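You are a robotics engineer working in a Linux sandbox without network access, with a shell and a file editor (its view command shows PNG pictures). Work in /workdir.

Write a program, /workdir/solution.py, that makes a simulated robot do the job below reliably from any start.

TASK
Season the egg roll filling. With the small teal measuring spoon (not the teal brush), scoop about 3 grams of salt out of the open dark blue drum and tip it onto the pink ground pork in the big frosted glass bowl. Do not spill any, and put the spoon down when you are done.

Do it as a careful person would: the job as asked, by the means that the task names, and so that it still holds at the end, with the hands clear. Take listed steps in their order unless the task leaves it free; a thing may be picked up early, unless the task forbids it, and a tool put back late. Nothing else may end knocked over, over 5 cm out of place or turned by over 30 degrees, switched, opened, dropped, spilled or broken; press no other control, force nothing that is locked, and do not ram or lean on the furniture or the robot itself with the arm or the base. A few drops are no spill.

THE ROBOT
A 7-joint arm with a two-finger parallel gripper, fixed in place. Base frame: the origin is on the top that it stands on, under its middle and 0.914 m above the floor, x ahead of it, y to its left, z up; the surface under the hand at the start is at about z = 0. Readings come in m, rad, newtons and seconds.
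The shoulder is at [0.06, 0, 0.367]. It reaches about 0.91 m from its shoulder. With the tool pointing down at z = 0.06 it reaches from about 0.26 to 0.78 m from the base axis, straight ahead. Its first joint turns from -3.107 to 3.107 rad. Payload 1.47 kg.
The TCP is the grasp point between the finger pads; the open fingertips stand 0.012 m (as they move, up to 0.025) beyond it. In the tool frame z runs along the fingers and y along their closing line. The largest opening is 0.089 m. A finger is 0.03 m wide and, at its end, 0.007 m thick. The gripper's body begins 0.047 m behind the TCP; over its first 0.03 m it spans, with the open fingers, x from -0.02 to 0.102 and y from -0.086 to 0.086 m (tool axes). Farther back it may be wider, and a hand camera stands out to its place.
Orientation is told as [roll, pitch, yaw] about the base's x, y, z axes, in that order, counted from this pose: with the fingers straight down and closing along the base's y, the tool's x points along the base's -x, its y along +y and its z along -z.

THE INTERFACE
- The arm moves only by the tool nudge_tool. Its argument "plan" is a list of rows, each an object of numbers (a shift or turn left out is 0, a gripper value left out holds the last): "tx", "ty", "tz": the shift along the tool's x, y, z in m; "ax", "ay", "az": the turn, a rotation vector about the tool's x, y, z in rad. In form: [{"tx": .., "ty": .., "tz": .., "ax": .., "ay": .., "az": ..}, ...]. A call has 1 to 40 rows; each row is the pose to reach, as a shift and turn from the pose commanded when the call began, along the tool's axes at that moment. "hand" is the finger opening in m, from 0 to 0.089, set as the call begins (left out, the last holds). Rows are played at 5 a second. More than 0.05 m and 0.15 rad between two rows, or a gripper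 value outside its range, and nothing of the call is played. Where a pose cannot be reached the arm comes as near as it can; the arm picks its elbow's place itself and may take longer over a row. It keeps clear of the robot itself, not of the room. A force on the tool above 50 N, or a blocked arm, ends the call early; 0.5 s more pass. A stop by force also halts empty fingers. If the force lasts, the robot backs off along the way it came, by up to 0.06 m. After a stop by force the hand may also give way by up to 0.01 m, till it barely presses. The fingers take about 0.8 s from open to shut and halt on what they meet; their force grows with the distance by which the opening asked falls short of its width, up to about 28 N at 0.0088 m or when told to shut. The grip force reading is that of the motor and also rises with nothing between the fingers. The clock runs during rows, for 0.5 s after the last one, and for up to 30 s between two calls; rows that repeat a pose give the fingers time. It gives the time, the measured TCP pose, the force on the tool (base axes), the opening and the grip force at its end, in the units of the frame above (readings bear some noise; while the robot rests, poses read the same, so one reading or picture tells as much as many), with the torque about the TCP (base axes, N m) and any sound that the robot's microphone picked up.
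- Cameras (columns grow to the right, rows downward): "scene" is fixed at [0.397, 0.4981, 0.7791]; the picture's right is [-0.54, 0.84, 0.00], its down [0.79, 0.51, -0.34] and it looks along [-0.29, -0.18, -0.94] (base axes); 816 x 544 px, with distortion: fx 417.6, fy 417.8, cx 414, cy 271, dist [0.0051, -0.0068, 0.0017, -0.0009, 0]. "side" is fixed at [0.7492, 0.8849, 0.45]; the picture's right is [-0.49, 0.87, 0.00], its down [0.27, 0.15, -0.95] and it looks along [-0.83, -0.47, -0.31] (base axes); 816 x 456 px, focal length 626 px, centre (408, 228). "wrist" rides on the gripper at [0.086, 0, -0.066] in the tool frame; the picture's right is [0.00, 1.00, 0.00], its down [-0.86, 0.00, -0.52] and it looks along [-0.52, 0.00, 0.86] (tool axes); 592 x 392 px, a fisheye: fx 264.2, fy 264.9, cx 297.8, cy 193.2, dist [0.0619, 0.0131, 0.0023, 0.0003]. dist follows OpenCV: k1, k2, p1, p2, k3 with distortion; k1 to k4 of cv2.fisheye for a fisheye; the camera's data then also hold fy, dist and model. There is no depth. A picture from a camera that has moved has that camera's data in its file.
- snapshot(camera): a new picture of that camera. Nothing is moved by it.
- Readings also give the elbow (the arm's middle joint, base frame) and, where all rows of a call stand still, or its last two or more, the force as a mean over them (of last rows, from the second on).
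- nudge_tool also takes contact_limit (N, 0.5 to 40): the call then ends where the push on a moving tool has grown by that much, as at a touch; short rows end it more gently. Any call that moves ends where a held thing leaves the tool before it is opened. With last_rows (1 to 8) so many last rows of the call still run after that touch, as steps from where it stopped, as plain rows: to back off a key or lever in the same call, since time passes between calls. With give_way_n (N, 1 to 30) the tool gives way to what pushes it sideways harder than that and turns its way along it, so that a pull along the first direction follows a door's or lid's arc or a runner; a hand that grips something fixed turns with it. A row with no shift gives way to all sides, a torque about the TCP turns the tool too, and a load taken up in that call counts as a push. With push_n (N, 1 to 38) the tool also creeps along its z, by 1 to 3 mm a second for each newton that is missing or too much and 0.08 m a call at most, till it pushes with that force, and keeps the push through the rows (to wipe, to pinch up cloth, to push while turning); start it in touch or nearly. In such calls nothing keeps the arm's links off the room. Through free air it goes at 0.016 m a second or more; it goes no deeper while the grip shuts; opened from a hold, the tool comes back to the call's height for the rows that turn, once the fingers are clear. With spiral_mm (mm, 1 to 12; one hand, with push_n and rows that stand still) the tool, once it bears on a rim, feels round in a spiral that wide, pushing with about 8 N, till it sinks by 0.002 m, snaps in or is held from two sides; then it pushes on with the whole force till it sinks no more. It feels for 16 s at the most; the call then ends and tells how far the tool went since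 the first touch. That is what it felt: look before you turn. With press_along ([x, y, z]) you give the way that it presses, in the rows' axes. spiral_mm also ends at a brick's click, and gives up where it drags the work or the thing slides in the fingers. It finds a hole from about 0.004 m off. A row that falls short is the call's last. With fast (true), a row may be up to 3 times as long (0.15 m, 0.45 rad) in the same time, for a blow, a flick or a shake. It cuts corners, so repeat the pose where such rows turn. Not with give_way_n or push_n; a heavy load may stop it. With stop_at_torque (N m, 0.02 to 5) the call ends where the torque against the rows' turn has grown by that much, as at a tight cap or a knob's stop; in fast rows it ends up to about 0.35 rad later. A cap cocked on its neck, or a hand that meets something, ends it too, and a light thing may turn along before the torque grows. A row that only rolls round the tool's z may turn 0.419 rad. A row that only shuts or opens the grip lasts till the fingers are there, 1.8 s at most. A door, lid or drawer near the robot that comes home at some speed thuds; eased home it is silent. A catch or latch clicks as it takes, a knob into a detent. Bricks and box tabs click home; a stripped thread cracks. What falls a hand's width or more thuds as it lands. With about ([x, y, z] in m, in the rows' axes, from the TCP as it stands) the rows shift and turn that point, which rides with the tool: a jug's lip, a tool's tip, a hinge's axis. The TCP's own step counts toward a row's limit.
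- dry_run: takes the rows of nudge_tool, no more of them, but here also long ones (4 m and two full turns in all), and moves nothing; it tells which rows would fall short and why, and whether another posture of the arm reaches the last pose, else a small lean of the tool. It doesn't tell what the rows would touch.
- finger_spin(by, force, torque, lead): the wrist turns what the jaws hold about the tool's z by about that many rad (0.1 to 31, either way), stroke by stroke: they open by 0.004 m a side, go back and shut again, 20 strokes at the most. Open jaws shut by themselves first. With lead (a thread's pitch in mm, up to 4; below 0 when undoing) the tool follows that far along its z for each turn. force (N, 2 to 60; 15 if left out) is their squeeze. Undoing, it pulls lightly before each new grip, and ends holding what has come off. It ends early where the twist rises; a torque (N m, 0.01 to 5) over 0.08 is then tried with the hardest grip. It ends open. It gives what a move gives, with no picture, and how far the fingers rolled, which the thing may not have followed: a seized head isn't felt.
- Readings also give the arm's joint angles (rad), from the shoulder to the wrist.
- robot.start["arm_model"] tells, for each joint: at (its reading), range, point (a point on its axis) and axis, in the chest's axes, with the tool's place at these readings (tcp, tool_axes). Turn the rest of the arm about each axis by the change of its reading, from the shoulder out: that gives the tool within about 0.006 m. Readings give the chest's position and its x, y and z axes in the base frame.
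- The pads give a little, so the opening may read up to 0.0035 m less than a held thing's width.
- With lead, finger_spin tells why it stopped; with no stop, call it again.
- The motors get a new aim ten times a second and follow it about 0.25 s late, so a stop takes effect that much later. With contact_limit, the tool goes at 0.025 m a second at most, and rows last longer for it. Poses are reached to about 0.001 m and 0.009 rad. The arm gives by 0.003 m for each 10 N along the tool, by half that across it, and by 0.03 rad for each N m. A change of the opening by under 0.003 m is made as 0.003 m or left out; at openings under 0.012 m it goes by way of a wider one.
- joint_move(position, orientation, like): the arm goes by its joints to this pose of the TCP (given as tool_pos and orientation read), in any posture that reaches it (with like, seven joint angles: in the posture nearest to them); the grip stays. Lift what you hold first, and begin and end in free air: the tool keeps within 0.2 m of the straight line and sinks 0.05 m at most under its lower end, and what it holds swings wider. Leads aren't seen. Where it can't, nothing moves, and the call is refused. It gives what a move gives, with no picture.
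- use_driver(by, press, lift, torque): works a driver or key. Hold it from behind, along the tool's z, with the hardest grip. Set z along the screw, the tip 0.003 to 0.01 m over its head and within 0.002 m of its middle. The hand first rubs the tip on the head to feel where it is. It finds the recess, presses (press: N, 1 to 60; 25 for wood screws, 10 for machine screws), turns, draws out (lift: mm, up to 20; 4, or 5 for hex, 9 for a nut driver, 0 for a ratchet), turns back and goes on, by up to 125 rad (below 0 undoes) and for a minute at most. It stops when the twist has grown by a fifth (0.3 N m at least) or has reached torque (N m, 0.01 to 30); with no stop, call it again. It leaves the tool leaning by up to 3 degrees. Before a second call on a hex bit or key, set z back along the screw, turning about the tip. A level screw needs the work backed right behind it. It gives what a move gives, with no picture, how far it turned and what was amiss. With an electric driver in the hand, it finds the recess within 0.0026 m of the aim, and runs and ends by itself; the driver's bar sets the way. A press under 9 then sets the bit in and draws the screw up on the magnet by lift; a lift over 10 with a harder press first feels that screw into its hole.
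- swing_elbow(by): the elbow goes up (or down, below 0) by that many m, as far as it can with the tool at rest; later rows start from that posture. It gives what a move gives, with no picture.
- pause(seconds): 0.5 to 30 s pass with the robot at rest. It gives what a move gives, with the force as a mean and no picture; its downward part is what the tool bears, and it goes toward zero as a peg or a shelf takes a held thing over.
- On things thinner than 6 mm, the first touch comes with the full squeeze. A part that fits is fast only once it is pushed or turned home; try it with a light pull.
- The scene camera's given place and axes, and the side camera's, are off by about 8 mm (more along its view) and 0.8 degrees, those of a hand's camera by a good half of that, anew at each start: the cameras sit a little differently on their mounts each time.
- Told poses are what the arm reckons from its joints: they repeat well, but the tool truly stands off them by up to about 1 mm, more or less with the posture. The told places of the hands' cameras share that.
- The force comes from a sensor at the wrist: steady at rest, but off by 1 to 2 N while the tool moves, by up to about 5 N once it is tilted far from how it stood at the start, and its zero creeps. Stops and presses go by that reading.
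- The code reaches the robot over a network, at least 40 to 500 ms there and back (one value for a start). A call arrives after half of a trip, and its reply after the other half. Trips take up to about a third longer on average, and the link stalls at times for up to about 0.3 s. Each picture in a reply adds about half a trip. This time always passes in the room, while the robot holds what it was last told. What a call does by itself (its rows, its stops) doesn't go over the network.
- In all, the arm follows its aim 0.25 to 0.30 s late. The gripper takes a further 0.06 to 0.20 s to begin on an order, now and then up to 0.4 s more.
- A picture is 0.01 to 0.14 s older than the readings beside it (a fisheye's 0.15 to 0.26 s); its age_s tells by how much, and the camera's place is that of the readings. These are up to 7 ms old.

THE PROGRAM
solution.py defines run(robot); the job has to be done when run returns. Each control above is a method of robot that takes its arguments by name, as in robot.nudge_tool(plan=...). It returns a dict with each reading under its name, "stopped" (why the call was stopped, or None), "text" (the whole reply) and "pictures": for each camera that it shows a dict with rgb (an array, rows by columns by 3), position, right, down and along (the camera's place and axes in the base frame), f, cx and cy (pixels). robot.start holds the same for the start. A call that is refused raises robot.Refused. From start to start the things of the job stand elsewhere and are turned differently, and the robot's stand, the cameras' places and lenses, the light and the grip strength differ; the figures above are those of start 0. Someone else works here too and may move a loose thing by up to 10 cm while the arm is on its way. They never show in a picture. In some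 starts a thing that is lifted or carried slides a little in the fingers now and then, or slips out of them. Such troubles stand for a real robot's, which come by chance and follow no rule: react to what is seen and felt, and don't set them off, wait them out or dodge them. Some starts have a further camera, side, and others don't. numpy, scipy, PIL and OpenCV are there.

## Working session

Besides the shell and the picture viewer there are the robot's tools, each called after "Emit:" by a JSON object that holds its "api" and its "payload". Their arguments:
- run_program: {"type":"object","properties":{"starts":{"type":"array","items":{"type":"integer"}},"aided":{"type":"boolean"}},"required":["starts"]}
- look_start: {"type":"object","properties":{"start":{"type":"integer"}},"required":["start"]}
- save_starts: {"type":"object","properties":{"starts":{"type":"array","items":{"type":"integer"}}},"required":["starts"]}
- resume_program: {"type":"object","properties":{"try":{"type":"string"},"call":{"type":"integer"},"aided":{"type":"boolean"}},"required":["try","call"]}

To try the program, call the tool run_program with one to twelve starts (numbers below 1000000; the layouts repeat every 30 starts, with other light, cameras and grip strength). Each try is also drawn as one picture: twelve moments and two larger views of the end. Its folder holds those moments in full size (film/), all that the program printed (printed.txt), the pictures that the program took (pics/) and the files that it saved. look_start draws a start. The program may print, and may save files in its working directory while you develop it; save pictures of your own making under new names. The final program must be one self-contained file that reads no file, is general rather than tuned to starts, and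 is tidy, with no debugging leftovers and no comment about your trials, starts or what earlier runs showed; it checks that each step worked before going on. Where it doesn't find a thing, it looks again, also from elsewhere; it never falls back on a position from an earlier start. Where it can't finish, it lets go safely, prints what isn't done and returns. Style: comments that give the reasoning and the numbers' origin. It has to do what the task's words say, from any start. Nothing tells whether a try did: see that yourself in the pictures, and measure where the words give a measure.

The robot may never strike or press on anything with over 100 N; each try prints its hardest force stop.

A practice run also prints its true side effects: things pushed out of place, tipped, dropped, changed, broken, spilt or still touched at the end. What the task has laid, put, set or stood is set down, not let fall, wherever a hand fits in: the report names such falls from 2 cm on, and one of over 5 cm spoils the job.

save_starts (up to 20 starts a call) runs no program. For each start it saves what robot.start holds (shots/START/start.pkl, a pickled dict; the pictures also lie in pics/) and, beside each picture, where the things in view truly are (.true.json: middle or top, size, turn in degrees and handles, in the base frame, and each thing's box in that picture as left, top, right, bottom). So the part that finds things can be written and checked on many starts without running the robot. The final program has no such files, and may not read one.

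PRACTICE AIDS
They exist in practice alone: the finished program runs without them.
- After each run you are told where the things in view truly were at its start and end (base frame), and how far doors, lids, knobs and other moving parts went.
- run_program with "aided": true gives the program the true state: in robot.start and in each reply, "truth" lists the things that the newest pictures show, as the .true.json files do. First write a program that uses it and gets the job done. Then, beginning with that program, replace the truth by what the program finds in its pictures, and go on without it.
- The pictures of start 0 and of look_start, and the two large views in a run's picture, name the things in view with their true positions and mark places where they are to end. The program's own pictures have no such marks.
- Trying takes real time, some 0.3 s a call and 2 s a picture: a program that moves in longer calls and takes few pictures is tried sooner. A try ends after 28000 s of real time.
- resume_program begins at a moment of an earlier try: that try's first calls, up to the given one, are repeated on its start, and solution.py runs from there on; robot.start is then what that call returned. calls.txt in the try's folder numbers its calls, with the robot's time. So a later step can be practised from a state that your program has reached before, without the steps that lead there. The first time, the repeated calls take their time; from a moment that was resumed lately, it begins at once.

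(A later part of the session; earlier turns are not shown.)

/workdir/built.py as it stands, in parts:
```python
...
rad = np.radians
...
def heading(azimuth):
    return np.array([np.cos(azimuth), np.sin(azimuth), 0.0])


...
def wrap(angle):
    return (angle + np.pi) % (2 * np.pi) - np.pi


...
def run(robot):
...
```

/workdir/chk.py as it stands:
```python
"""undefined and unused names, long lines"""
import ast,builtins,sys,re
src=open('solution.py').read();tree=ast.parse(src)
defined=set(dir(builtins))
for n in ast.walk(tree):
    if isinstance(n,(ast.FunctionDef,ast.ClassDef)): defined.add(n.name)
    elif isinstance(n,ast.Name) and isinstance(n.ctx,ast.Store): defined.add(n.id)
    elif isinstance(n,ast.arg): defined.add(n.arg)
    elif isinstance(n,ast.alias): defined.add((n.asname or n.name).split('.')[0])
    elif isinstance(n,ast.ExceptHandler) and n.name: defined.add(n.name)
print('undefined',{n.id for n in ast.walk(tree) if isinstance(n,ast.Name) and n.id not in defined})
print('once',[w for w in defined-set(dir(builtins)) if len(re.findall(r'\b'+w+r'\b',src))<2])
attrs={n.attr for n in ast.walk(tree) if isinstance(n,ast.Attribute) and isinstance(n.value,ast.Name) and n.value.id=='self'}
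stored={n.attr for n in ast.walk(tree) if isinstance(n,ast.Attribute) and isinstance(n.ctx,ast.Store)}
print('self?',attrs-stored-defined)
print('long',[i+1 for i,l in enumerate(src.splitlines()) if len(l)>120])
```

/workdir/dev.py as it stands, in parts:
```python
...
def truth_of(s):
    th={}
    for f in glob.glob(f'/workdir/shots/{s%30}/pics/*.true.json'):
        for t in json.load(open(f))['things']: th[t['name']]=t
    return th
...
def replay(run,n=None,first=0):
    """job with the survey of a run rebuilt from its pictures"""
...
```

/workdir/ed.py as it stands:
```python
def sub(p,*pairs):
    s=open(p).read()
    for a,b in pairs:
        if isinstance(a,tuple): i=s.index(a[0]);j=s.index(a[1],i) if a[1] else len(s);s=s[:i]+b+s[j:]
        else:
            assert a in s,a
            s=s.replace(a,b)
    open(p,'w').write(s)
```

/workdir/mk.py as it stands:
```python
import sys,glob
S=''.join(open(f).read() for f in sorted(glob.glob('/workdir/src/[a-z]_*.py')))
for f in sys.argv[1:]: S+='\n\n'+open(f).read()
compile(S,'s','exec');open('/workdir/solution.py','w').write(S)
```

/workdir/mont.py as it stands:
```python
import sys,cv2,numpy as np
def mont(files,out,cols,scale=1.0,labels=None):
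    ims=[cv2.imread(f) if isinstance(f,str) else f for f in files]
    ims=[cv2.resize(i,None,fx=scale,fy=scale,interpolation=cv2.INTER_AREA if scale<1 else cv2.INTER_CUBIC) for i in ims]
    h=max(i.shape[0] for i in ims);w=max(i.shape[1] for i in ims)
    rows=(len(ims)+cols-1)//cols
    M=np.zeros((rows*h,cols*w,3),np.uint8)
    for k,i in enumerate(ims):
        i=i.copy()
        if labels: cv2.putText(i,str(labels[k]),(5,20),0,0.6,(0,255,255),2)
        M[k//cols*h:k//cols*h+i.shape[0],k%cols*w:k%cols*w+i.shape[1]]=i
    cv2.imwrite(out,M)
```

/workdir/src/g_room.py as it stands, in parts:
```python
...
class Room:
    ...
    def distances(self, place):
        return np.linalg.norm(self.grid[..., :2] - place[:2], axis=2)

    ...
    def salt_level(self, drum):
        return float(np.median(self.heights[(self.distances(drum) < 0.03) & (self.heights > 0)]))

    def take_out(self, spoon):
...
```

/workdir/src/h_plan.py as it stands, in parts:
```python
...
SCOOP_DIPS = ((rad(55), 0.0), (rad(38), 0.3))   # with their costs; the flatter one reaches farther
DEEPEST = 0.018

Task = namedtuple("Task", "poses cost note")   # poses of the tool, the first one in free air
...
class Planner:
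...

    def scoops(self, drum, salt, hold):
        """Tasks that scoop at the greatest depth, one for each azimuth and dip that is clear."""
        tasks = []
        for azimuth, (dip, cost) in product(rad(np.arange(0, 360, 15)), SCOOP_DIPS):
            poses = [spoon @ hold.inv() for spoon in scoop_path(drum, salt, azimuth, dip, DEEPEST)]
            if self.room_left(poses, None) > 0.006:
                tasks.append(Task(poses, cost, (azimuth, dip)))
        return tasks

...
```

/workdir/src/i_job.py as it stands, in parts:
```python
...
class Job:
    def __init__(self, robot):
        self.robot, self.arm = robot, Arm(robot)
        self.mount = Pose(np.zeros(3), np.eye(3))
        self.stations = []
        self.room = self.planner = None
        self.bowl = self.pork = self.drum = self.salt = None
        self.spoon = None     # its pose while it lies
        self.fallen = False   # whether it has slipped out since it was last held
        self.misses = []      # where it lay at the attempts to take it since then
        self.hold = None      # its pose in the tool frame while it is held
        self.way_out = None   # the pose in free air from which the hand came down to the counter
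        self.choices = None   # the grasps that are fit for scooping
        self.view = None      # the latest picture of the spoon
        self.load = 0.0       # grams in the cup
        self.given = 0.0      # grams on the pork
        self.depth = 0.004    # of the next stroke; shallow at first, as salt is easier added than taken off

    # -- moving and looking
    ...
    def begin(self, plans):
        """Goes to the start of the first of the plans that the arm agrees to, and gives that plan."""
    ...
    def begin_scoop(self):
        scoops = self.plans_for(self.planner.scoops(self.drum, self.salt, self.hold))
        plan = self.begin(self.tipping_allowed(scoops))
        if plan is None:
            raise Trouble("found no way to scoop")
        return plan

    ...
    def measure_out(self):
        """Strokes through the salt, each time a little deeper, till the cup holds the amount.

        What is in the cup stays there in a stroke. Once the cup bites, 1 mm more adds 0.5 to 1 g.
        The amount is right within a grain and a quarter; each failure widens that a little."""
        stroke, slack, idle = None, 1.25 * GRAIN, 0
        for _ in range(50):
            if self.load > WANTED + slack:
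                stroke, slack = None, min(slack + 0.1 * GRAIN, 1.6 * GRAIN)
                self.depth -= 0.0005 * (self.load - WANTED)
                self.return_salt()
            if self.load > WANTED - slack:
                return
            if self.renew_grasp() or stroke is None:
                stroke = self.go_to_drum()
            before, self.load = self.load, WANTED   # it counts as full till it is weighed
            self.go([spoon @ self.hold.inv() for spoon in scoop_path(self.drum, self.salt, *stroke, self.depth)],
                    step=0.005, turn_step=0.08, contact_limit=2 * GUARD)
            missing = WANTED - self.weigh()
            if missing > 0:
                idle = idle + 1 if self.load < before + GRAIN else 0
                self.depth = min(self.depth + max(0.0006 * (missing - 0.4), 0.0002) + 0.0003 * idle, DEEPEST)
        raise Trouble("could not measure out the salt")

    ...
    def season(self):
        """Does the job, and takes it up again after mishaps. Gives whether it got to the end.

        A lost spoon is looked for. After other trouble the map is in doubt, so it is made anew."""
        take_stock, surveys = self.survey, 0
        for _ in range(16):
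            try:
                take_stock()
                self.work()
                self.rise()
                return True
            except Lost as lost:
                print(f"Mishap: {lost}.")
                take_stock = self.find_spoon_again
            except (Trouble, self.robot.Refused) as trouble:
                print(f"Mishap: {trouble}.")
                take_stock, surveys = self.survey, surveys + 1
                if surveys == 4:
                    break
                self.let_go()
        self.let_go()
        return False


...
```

```bash
cd /workdir && for s in 153 154 157 159; do echo "== $s"; cat runs/049_start$s/printed.txt | cut -c1-2500; done
```

```text
== 153
69 surve ; 94 begin ; 103 begin 0.29 sw [0.05,3.14,-0.61,0.0]; [123 nudge_tool z0.113 stopped in row 8: the held thing left the tool; th ] Mishap: the spoon slipped out of the fingers.
131 find_ [0.275, 0.394]; 132 begin ; 143 begin 0.08 sw [0.05,0.0,0.0,0.17]; 165 pick True; 173 begin 0.46 tr [0.22,0.43]; Mishap: the spoon slipped out of the fingers.
191 find_ [0.221, 0.438]; 201 begin 0.27 sw [0.09,0.0,0.93,0.0]; 223 pick True; w4.0=0.36; 238 begin 0.03 tr [1.57,0.96]; 255 check 7; w4.0=2.66; 261 begin 0.31 tr ; w4.2=0.00; 280 turn_ True; 286 begin -0.05 tr [0.46,0.32]; 300 put_d ; 306 find_ [0.458, 0.326]; About 2.7 g of salt are on the pork, and the spoon is put down.
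== 154
129 surve ; 158 begin ; 165 begin 0.43 sw [0.05,0.0,0.0,0.0]; 186 pick True; 194 begin 0.58 tr [0.29,0.34]; 208 put_d ; 214 find_ [0.287, 0.335]; 225 begin 0.22 sw [0.09,0.0,0.79,0.0]; 246 pick True; w4.0=0.16; 273 begin 0.31 sw [5.5,0.96]; 275 check 7; 290 check 8; w4.0=1.74; w4.5=1.88; 321 check 6; w5.2=2.03; 335 check 12; w6.2=2.25; 339 begin 0.32 tr ; 354 check 5; w7.3=0.00; 354 turn_ True; 369 begin 0.62 sw [0.59,0.17]; 383 put_d ; 388 find_ [0.586, 0.162]; 397 begin 0.43 sw [0.09,0.0,0.79,0.0]; 418 pick True; w7.3=0.32; 419 renew True; 427 begin 0.36 tr [2.09,0.96]; 444 check 9; w7.3=0.32; 460 check 5; w9.9=0.53; 475 check 9; w12.6=2.39; 491 check 8; w12.8=2.28; 496 begin 0.31 tr ; 512 check 7; w13.3=0.24; 512 turn_ True; 518 begin 0.74 tr [0.6,0.17]; 532 put_d ; 538 find_ [0.596, 0.169]; 546 begin 0.43 sw [0.09,0.0,0.79,0.0]; 568 pick True; w13.3=0.31; 569 renew True; 575 begin 0.36 tr [2.09,0.96]; w13.3=1.27; 608 check 11; w14.1=1.98; w14.5=3.67; 629 begin 0.31 tr ; 645 check 5; w14.1=0.28; 645 turn_ True; 652 begin 0.36 tr [2.09,0.96]; 668 check 7; w14.1=0.30; 684 check 8; w15.8=0.32; 690 begin 0.78 tr [0.58,0.18]; 704 put_d ; 709 find_ [0.576, 0.178]; 718 begin 0.43 sw [0.09,0.0,0.79,0.0]; [738 nudge_tool z0.078 stopped in row 5: the held thing left the tool; th ] Traceback (most recent call last):
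  File "<frozen runpy>", line 203, in _run_module_as_main
  File "<frozen runpy>", line 88, in _run_code
  File "solution.py", line 1705, in run
    def run(robot): _run(Spy(robot))
                    ~~~~^^^^^^^^^^^^
  File "solution.py", line 1666, in run
    if job.season():
       ~~~~~~~~~~^^
  File "solution.py", line 1648, in season
    self.work()
    ~~~~~~~~~^^
  File "solution.py", line 1616, in work
    self.measure_out()
    ~~~~~~~~~~~~~~~~^^
  File "solution.py", line 1579, in measure_out
    if self.renew_grasp() or stroke is None:
       ~~~~~~~~~~~~~~~~^^
  File "solution.py", line 1677, in g
    try: r=f(self,*a,**k)
           ~^^^^^^^^^^^^^
  File "solution.py", line 1461, in renew_grasp
    self.take_spoon()
    ~~~~~~~~~~~~~~~^^
  File "solution.py", line 1422, in take_spoon
    if self.pick(plan):
       ~~~~~~~~~^^^^^^
  File "solution.py", line 1677, in g
    try: r=f(self,*a,**k)
           ~^^^^^^^^^^^^^
  File "solution.py", line 1344, in pick
    self.back_out()
    ~~~~~~~~~~~~~^^
  File "solution.py", line 1143, in back_out
    self.go([self.arm.pose.shifted(0.02 * UP), self.way_out], step=0.015)
    ~~~~~~~^^^^^^^^^^^^^^^^^^^^^^^^^^^^^^^^^^^^^^^^^^^^^^^^^^^^^^^^^^^^^^
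  File "solution.py", line 1123, in go
    self.check_hold(stopped)
    ~~~~~~~~~~~~~~~^^^^^^^^^
  File "solution.py", line 1133, in check_hold
    raise Lost("the spoon slipped out of the fingers" + loaded * " with salt in it")
                                                        ~~~~~~~^~~~~~~~~~~~~~~~~~~~
TypeError: can't multiply sequence by non-int of type 'numpy.bool'
== 157
69 surve ; 95 begin ; 104 begin 0.27 sw [0.05,3.14,0.7,0.0]; 127 pick True; 149 begin 0.16 tr [0.32,0.0]; 163 put_d ; 169 find_ [0.321, 0.005]; 187 begin 0.21 sw [0.08,0.0,0.79,0.0]; 210 pick True; w4.0=0.02; 220 begin 0.31 tr [0.0,0.96]; w4.0=1.44; 254 check 8; w4.7=1.80; w5.2=2.28; w5.4=2.34; 301 check 5; w5.9=1.94; 317 check 7; w6.9=2.16; 321 begin 0.16 tr ; 336 check 6; w8.0=0.00; 336 turn_ True; 355 begin 0.62 sw [0.36,0.55]; 364 touch 4; 369 put_d ; 375 find_ [0.362, 0.547]; 384 begin 0.43 sw [0.09,0.0,0.79,0.0]; [406 nudge_tool z0.119 stopped in row 8: the held thing left the tool; th ] Traceback (most recent call last):
  File "<frozen runpy>", line 203, in _run_module_as_main
  File "<frozen runpy>", line 88, in _run_code
  File "solution.py", line 1705, in run
    def run(robot): _run(Spy(robot))
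                    ~~~~^^^^^^^^^^^^
  File "solution.py", line 1666, in run
    if job.season():
       ~~~~~~~~~~^^
  File "solution.py", line 1648, in season
    self.work()
    ~~~~~~~~~^^
  File "solution.py", line 1616, in work
    self.measure_out()
    ~~~~~~~~~~~~~~~~^^
  File "solution.py", line 1579, in measure_out
    if self.renew_grasp() or stroke is None:
       ~~~~~~~~~~~~~~~~^^
  File "solution.py", line 1677, in g
    try: r=f(self,*a,**k)
           ~^^^^^^^^^^^^^
  File "solution.py", line 1461, in renew_grasp
    self.take_spoon()
    ~~~~~~~~~~~~~~~^^
  File "solution.py", line 1422, in take_spoon
    if self.pick(plan):
       ~~~~~~~~~^^^^^^
  File "solution.py", line 1677, in g
    try: r=f(self,*a,**k)
           ~^^^^^^^^^^^^^
  File "solution.py", line 1344, in pick
    self.back_out()
    ~~~~~~~~~~~~~^^
  File "solution.py", line 1143, in back_out
    self.go([self.arm.pose.shifted(0.02 * UP), self.way_out], step=0.015)
    ~~~~~~~^^^^^^^^^^^^^^^^^^^^^^^^^^^^^^^^^^^^^^^^^^^^^^^^^^^^^^^^^^^^^^
  File "solution.py", line 1123, in go
    self.check_hold(stopped)
    ~~~~~~~~~~~~~~~^^^^^^^^^
  File "solution.py", line 1133, in check_hold
    raise Lost("the spoon slipped out of the fingers" + loaded * " with salt in it")
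                                                        ~~~~~~~^~~~~~~~~~~~~~~~~~~~
TypeError: can't multiply sequence by non-int of type 'numpy.bool'
== 159
60 surve ; 89 begin ; 96 begin 0.38 sw [0.05,3.14,-0.35,0.0]; 115 pick True; 123 begin 0.65 tr [0.16,0.48]; 136 put_d ; 140 find_ [0.159, 0.476]; 150 begin 0.29 sw [0.09,0.0,0.79,0.0]; 169 pick True; w4.0=0.25; 177 begin 0.28 tr [0.0,0.96]; w4.0=0.35; w5.6=0.35; w7.6=0.63; w9.7=1.01; w10.6=1.17; w11.8=1.98; w12.2=1.92; w12.9=2.79; 303 begin 0.33 tr ; w13.1=0.20; 318 turn_ True; 322 begin -0.18 tr [0.18,0.5]; 334 put_d ; 339 find_ [0.175, 0.503]; About 2.8 g of salt are on the pork, and the spoon is put down.
```

```bash
cd /workdir && ls runs/049_start148 | head; for s in 148 149 150 151 152 153 154 155 156 157 158 159; do echo -n "$s: "; grep -o "w[0-9.]*=[0-9.]*\|check [0-9]*\|turn_ True" runs/049_start$s/printed.txt | tr '\n' ' '; echo; done
```

```text
calls.txt
film
film.png
pics
printed.txt
solution.py
148: w4.0=0.22 w4.0=2.55 w4.2=3.14 w4.2=0.00 turn_ True 
149: w4.0=0.00 w4.0=1.50 w4.7=2.90 check 4 w4.9=0.00 turn_ True 
150: w4.0=0.06 w4.0=3.02 w4.0=0.03 turn_ True 
151: w4.0=0.22 w4.0=1.64 w4.6=2.15 w4.8=2.34 w5.3=2.46 w6.1=3.18 w6.1=0.05 turn_ True 
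152: w4.0=0.22 w4.0=2.79 w4.2=0.02 turn_ True 
153: w4.0=0.36 check 7 w4.0=2.66 w4.2=0.00 turn_ True 
154: w4.0=0.16 check 7 check 8 w4.0=1.74 w4.5=1.88 check 6 w5.2=2.03 check 12 w6.2=2.25 check 5 w7.3=0.00 turn_ True w7.3=0.32 check 9 w7.3=0.32 check 5 w9.9=0.53 check 9 w12.6=2.39 check 8 w12.8=2.28 check 7 w13.3=0.24 turn_ True w13.3=0.31 w13.3=1.27 check 11 w14.1=1.98 w14.5=3.67 check 5 w14.1=0.28 turn_ True check 7 w14.1=0.30 check 8 w15.8=0.32 
155: w4.0=0.09 w4.0=2.26 w4.2=3.00 w4.4=0.01 turn_ True 
156: w4.0=0.23 check 4 w4.0=2.20 w4.2=2.52 w4.4=2.54 w4.9=2.51 w5.7=2.79 w6.8=0.06 turn_ True 
157: w4.0=0.02 w4.0=1.44 check 8 w4.7=1.80 w5.2=2.28 w5.4=2.34 check 5 w5.9=1.94 check 7 w6.9=2.16 check 6 w8.0=0.00 turn_ True 
158: w4.0=0.25 w4.0=2.47 w4.2=3.21 w4.2=0.04 turn_ True 
159: w4.0=0.25 w4.0=0.35 w5.6=0.35 w7.6=0.63 w9.7=1.01 w10.6=1.17 w11.8=1.98 w12.2=1.92 w12.9=2.79 w13.1=0.20 turn_ True 
```

```bash
cd /workdir && cat dev.py; cat t.py; cat fin.py
```

```text
import glob,json,os,pickle,sys,time,cv2,numpy as np
from mont import mont
np.set_printoptions(precision=4,suppress=True,linewidth=160)
SRC=''.join(open(f).read() for f in sorted(glob.glob('/workdir/src/[a-z]_*.py')))
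open('/workdir/built.py','w').write(SRC)
from built import *
def load(f):
    d=json.load(open(f[:-4]+'.json'));d['rgb']=cv2.imread(f)[...,::-1].copy();return d
def start_of(s): return pickle.load(open(f'/workdir/shots/{s%30}/start.pkl','rb'))
def truth_of(s):
    th={}
    for f in glob.glob(f'/workdir/shots/{s%30}/pics/*.true.json'):
        for t in json.load(open(f))['things']: th[t['name']]=t
    return th
def seat_of(s):
    st=start_of(s)
    class R: start=st
    return Arm(R).pose.inv()@View(st['pictures']['wrist']).told
def wrist_views(run,gap=0.089):
    s=int(run.split('start')[-1]);seat=seat_of(s);out=[]
    for f in sorted(glob.glob(run+'/pics/*_wrist.png')):
        v=View(load(f));v.tool=v.told@seat.inv();v.name=os.path.basename(f)[:3]
        v.hide([v.tool.apply(p) for p in finger_parts(gap)+body_parts()[:1]]);out.append(v)
    return s,out
class Fake:
    def __init__(s,st): s.start=st
def replay(run,n=None,first=0):
    """job with the survey of a run rebuilt from its pictures"""
    f=f'/workdir/v/J{os.path.basename(run)}_{first}.pkl'
    s=int(run.split('start')[-1]);job=Job(Fake(start_of(s)))
    if os.path.exists(f): job.stations,job.mount=pickle.load(open(f,'rb'))
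    else:
        calls=[l.split() for l in open(run+'/calls.txt')];names=[c[-1] for c in calls];pat='joint_move pause snapshot nudge_tool pause snapshot nudge_tool pause snapshot'.split()
        at=[i for i in range(first,len(names)) if names[i:i+9]==pat]
        at=[a for k,a in enumerate(at) if a-at[0]<=13*k][:n]
        V=wrist_views(run)[1][1:]
        for a in at:
            job.stations.append([V[names[:a+j].count('snapshot')] for j in (2,5,8)])
        job.mount=align([v for st in job.stations for v in st],job.mount,True)
        pickle.dump((job.stations,job.mount),open(f,'wb'))
    job.spoon=find_spoon([v for st in job.stations[:3] for v in st]);job.find_things();job.salt=job.room.salt_level(job.drum);job.room.take_out(job.spoon);job.settle();return job
def hmap(z):
    im=cv2.applyColorMap(np.clip(np.maximum(z+0.005,0)**0.6*600,0,255).astype(np.uint8),cv2.COLORMAP_TURBO);im[z==-1]=0;return im
def brief(pl,n=2): return [(round(float(p.merit),2),round(float(p.task.cost),2),np.round(p.task.note,2).tolist() if isinstance(p.task.note,tuple) else None) for p in pl[:n]]
from dev import *
from multiprocessing import Pool
def frame(s):
    th=truth_of(s);b=np.array(th['frosted glass bowl']['centre']);d=np.array(th['salt drum']['centre']);a=azimuth_of(d-b)
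    return Pose(level(b,0),turn(UP*a))
C=np.array([frame(s).inv().apply(truth_of(s)['teal measuring spoon']['centre']) for s in range(30) if s not in(23,29,14)])
def one(a):
    run,k=a;job=JOBS[run];rng=np.random.default_rng(k)
    s=int(run.split('start')[-1]);c=C[rng.integers(len(C))]+rng.normal(0,.012,3);az=rng.uniform(-np.pi,np.pi)
    job.spoon=sp=lying(frame(s).apply(c)+.0495*heading(az),az);P=job.planner
    if job.room.clearance(sp.apply(SPOON_BODY)).min()<.004: return None
    t=time.time()
    if job.plans_for(P.grasps(sp,job.choices),-.15): r='work'
    elif job.plans_for(P.grasps(sp,ANY_GRASPS),-.2): r='any'
    elif pl:=job.plans_for(P.slides(sp,ANY_GRASPS[::3])): r=f"slide {pl[0].merit:.2f}"
    elif job.plans_for(P.grasps(sp,ANY_GRASPS)): r='tight'
    else: r=f'NONE {k} {c[:2]} {np.degrees(az):.0f}'
    return r+f' {time.time()-t:.0f}s'*(r[0] in 'sN')
JOBS={}
for run in ('runs/025_start102','runs/019_start68'):
    JOBS[run]=job=replay(run,5 if '102' not in run else None);job.choices=job.work_grasps()
print(C.min(0),C.max(0),os.cpu_count())
from collections import Counter
with Pool() as p:
    for run in JOBS:
        R=p.map(one,[(run,k) for k in range(50)]);print(run,Counter(R),flush=True)
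"""fin.py RUNS: the last load of each run, as weighed over the drum and as seen over the bowl"""
from cups import *
ims=[];L=[]
for r in sys.argv[1:]:
    for run in sorted(glob.glob('runs/'+r+'*')):
        try: C=cups(run)
        except Exception as e: print(run,e);continue
        n=[count_grains(v,p) for k,v,p in C];full=[i for i,x in enumerate(n) if x>3]
        if len(full)<2: print(run,'none');continue
        i=full[-1]
        for j in (i-1,i):
            ims.append(cv2.resize(crop(C[j][1],C[j][2],180),(180,180)));L.append(f"{run.split('start')[1]} {n[j]:.1f}")
        print(run[5:],round(n[i-1],1),round(n[i],1),'after',np.round(n[i+1:],1))
mont(ims,'v/a.png',8,1,L)
```

```bash
cd /workdir && cat > sl.py <<'E'
from dev import *
import re
from multiprocessing import Pool
def one(run):
    txt=open(run+'/printed.txt').read()
    m=re.search(r'\[([-0-9.]+),0\.(96|66)\]',txt)
    if not m: return None
    az=float(m.group(1));w=re.findall(r'w4\.0=([0-9.]+)',txt[m.end():])
    try: job=replay(run)
    except Exception as e: return None
    P=np.vstack(job.room.clouds);P=P[(P[:,2]>.07)&(P[:,2]<.12)]
    d=np.linalg.norm(P[:,:2]-job.drum[:2],axis=1)
    dl=np.linalg.norm(P[:,:2]-(job.drum+.018*heading(az))[:2],axis=1)
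    t=truth_of(int(run.split('start')[-1]))
    r=(run[5:],float(w[0]),job.salt*1e3,np.median(P[d<.03,2])*1e3,np.median(P[dl<.012,2])*1e3,az,m.group(2))
    print('%s load %.2f  map %.1f  pts %.1f local %.1f az %.2f %s'%r,flush=True);return r
with Pool(2) as p: R=[r for r in p.map(one,sorted(glob.glob('runs/049_*')+glob.glob('runs/039_*')+glob.glob('runs/041_*'))) if r]
A=np.array([r[1:5] for r in R]);print(np.corrcoef(np.c_[A,A[:,1]-A[:,2],A[:,1]-A[:,3]].T)[0]);print(A.mean(0),A.std(0))
E
timeout 550 python sl.py
```

```text
049_start148 load 2.55  map 99.6  pts 97.7 local 98.1 az 2.09 96
049_start149 load 1.50  map 99.4  pts 96.2 local 98.1 az 2.09 96
049_start152 load 2.79  map 98.9  pts 96.8 local 97.9 az 2.88 96
049_start150 load 3.02  map 98.1  pts 96.1 local 97.1 az 2.88 96
049_start153 load 2.66  map 98.3  pts 96.3 local 96.8 az 1.57 96
049_start154 load 1.74  map 99.0  pts 97.2 local 97.4 az 5.50 96
049_start155 load 2.26  map 98.5  pts 96.7 local 97.7 az 2.88 96
049_start151 load 1.64  map 98.5  pts 96.5 local 96.3 az 0.00 96
049_start156 load 2.20  map 100.2  pts 97.8 local 98.3 az 1.83 96
049_start157 load 1.44  map 99.0  pts 96.1 local 95.4 az 0.00 96
049_start159 load 0.35  map 101.0  pts 97.6 local 96.7 az 0.00 96multiprocessing.pool.RemoteTraceback: 
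"""
Traceback (most recent call last):
  File "/workdir/sl.py", line 15, in one
    r=(run[5:],float(w[0]),job.salt*1e3,np.median(P[d<.03,2])*1e3,np.median(P[dl<.012,2])*1e3,az,m.group(2))
                     ~^^^
IndexError: list index out of range
"""

The above exception was the direct cause of the following exception:

Traceback (most recent call last):
  File "/workdir/sl.py", line 17, in <module>
    with Pool(2) as p: R=[r for r in p.map(one,sorted(glob.glob('runs/049_*')+glob.glob('runs/039_*')+glob.glob('runs/041_*'))) if r]
                                     ~~~~~^^^^^^^^^^^^^^^^^^^^^^^^^^^^^^^^^^^^^^^^^^^^^^^^^^^^^^^^^^^^^^^^^^^^^^^^^^^^^^^^^^^^^
IndexError: list index out of range
```

```bash
cd /workdir && cp -r src src_bak8 && python - <<'E'
from ed import sub
sub('src/g_room.py',
("""        return float(np.median(self.heights[(self.distances(drum) < 0.03) & (self.heights > 0)]))
""","""        \"\"\"The height of the grains' tops, which stand a third of a grain over the middle of their surface.\"\"\"
        points = np.vstack(self.clouds)
        return np.median(points[np.linalg.norm(points[:, :2] - drum[:2], axis=1) < 0.03, 2]) + 0.002
"""))
sub('src/h_plan.py',
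("DEEPEST = 0.018\n","SHALLOWEST, DEEPEST = 0.0045, 0.015   # the one takes about 2 g; at the other the fingers near the drum's rim\n"),
("""    def scoops(self, drum, salt, hold):
        \"\"\"Tasks that scoop at the greatest depth, one for each azimuth and dip that is clear.\"\"\"
""","""    def scoops(self, drum, salt, hold, furrows=()):
        \"\"\"Tasks that scoop at the greatest depth, one for each azimuth and dip that is clear.
        Those along one of the furrows, which are azimuths too, cost more.\"\"\"
"""),
("""                tasks.append(Task(poses, cost, (azimuth, dip)))
""","""                worn = sum(abs(wrap(azimuth - furrow)) < rad(50) for furrow in furrows)
                tasks.append(Task(poses, cost + 0.5 * worn, (azimuth, dip)))
"""))
sub('src/i_job.py',
("""        self.depth = 0.004    # of the next stroke; shallow at first, as salt is easier added than taken off
""","""        self.furrows = []     # azimuths along which the strokes have pushed the salt aside
        self.depth = SHALLOWEST   # of the next stroke: salt is easier added than taken off
"""),
("self.planner.scoops(self.drum, self.salt, self.hold))\n        plan = self.begin(self.tipping","self.planner.scoops(self.drum, self.salt, self.hold, self.furrows))\n        plan = self.begin(self.tipping"),
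("""                self.depth = min(self.depth + max(0.0006 * (missing - 0.4), 0.0002) + 0.0003 * idle, DEEPEST)
""","""                self.depth += max(0.0006 * (missing - 0.4), 0.0003) + 0.0004 * idle
            if self.depth > DEEPEST:
                self.furrows.append(stroke[0])
                stroke, idle, self.depth = None, 0, SHALLOWEST
"""),
("""            except (Trouble, self.robot.Refused) as trouble:
""","""            except Exception as trouble:   # also a refused call, or pictures that nothing can be made of
"""))
E
grep -n "suppress" src/*.py; python mk.py tr.py && python chk.py && python -c "import solution"
```

```text
src/a_head.py:17:from contextlib import suppress
src/i_job.py:563:        with suppress(Trouble):
src/i_job.py:565:        with suppress(Trouble):
src/i_job.py:568:        with suppress(Trouble):
src/i_job.py:576:        with suppress(Trouble):
undefined set()
once ['__getattr__', '__matmul__']
self? set()
long [1693, 1696, 1700, 1710]
```

```bash
cd /workdir && sed -i 's/with suppress(Trouble):/with suppress(Exception):/' src/i_job.py && python mk.py tr.py && python chk.py && python -c "import solution"
```

```text
undefined set()
once ['__getattr__', '__matmul__']
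self? set()
long [1693, 1696, 1700, 1710]
```

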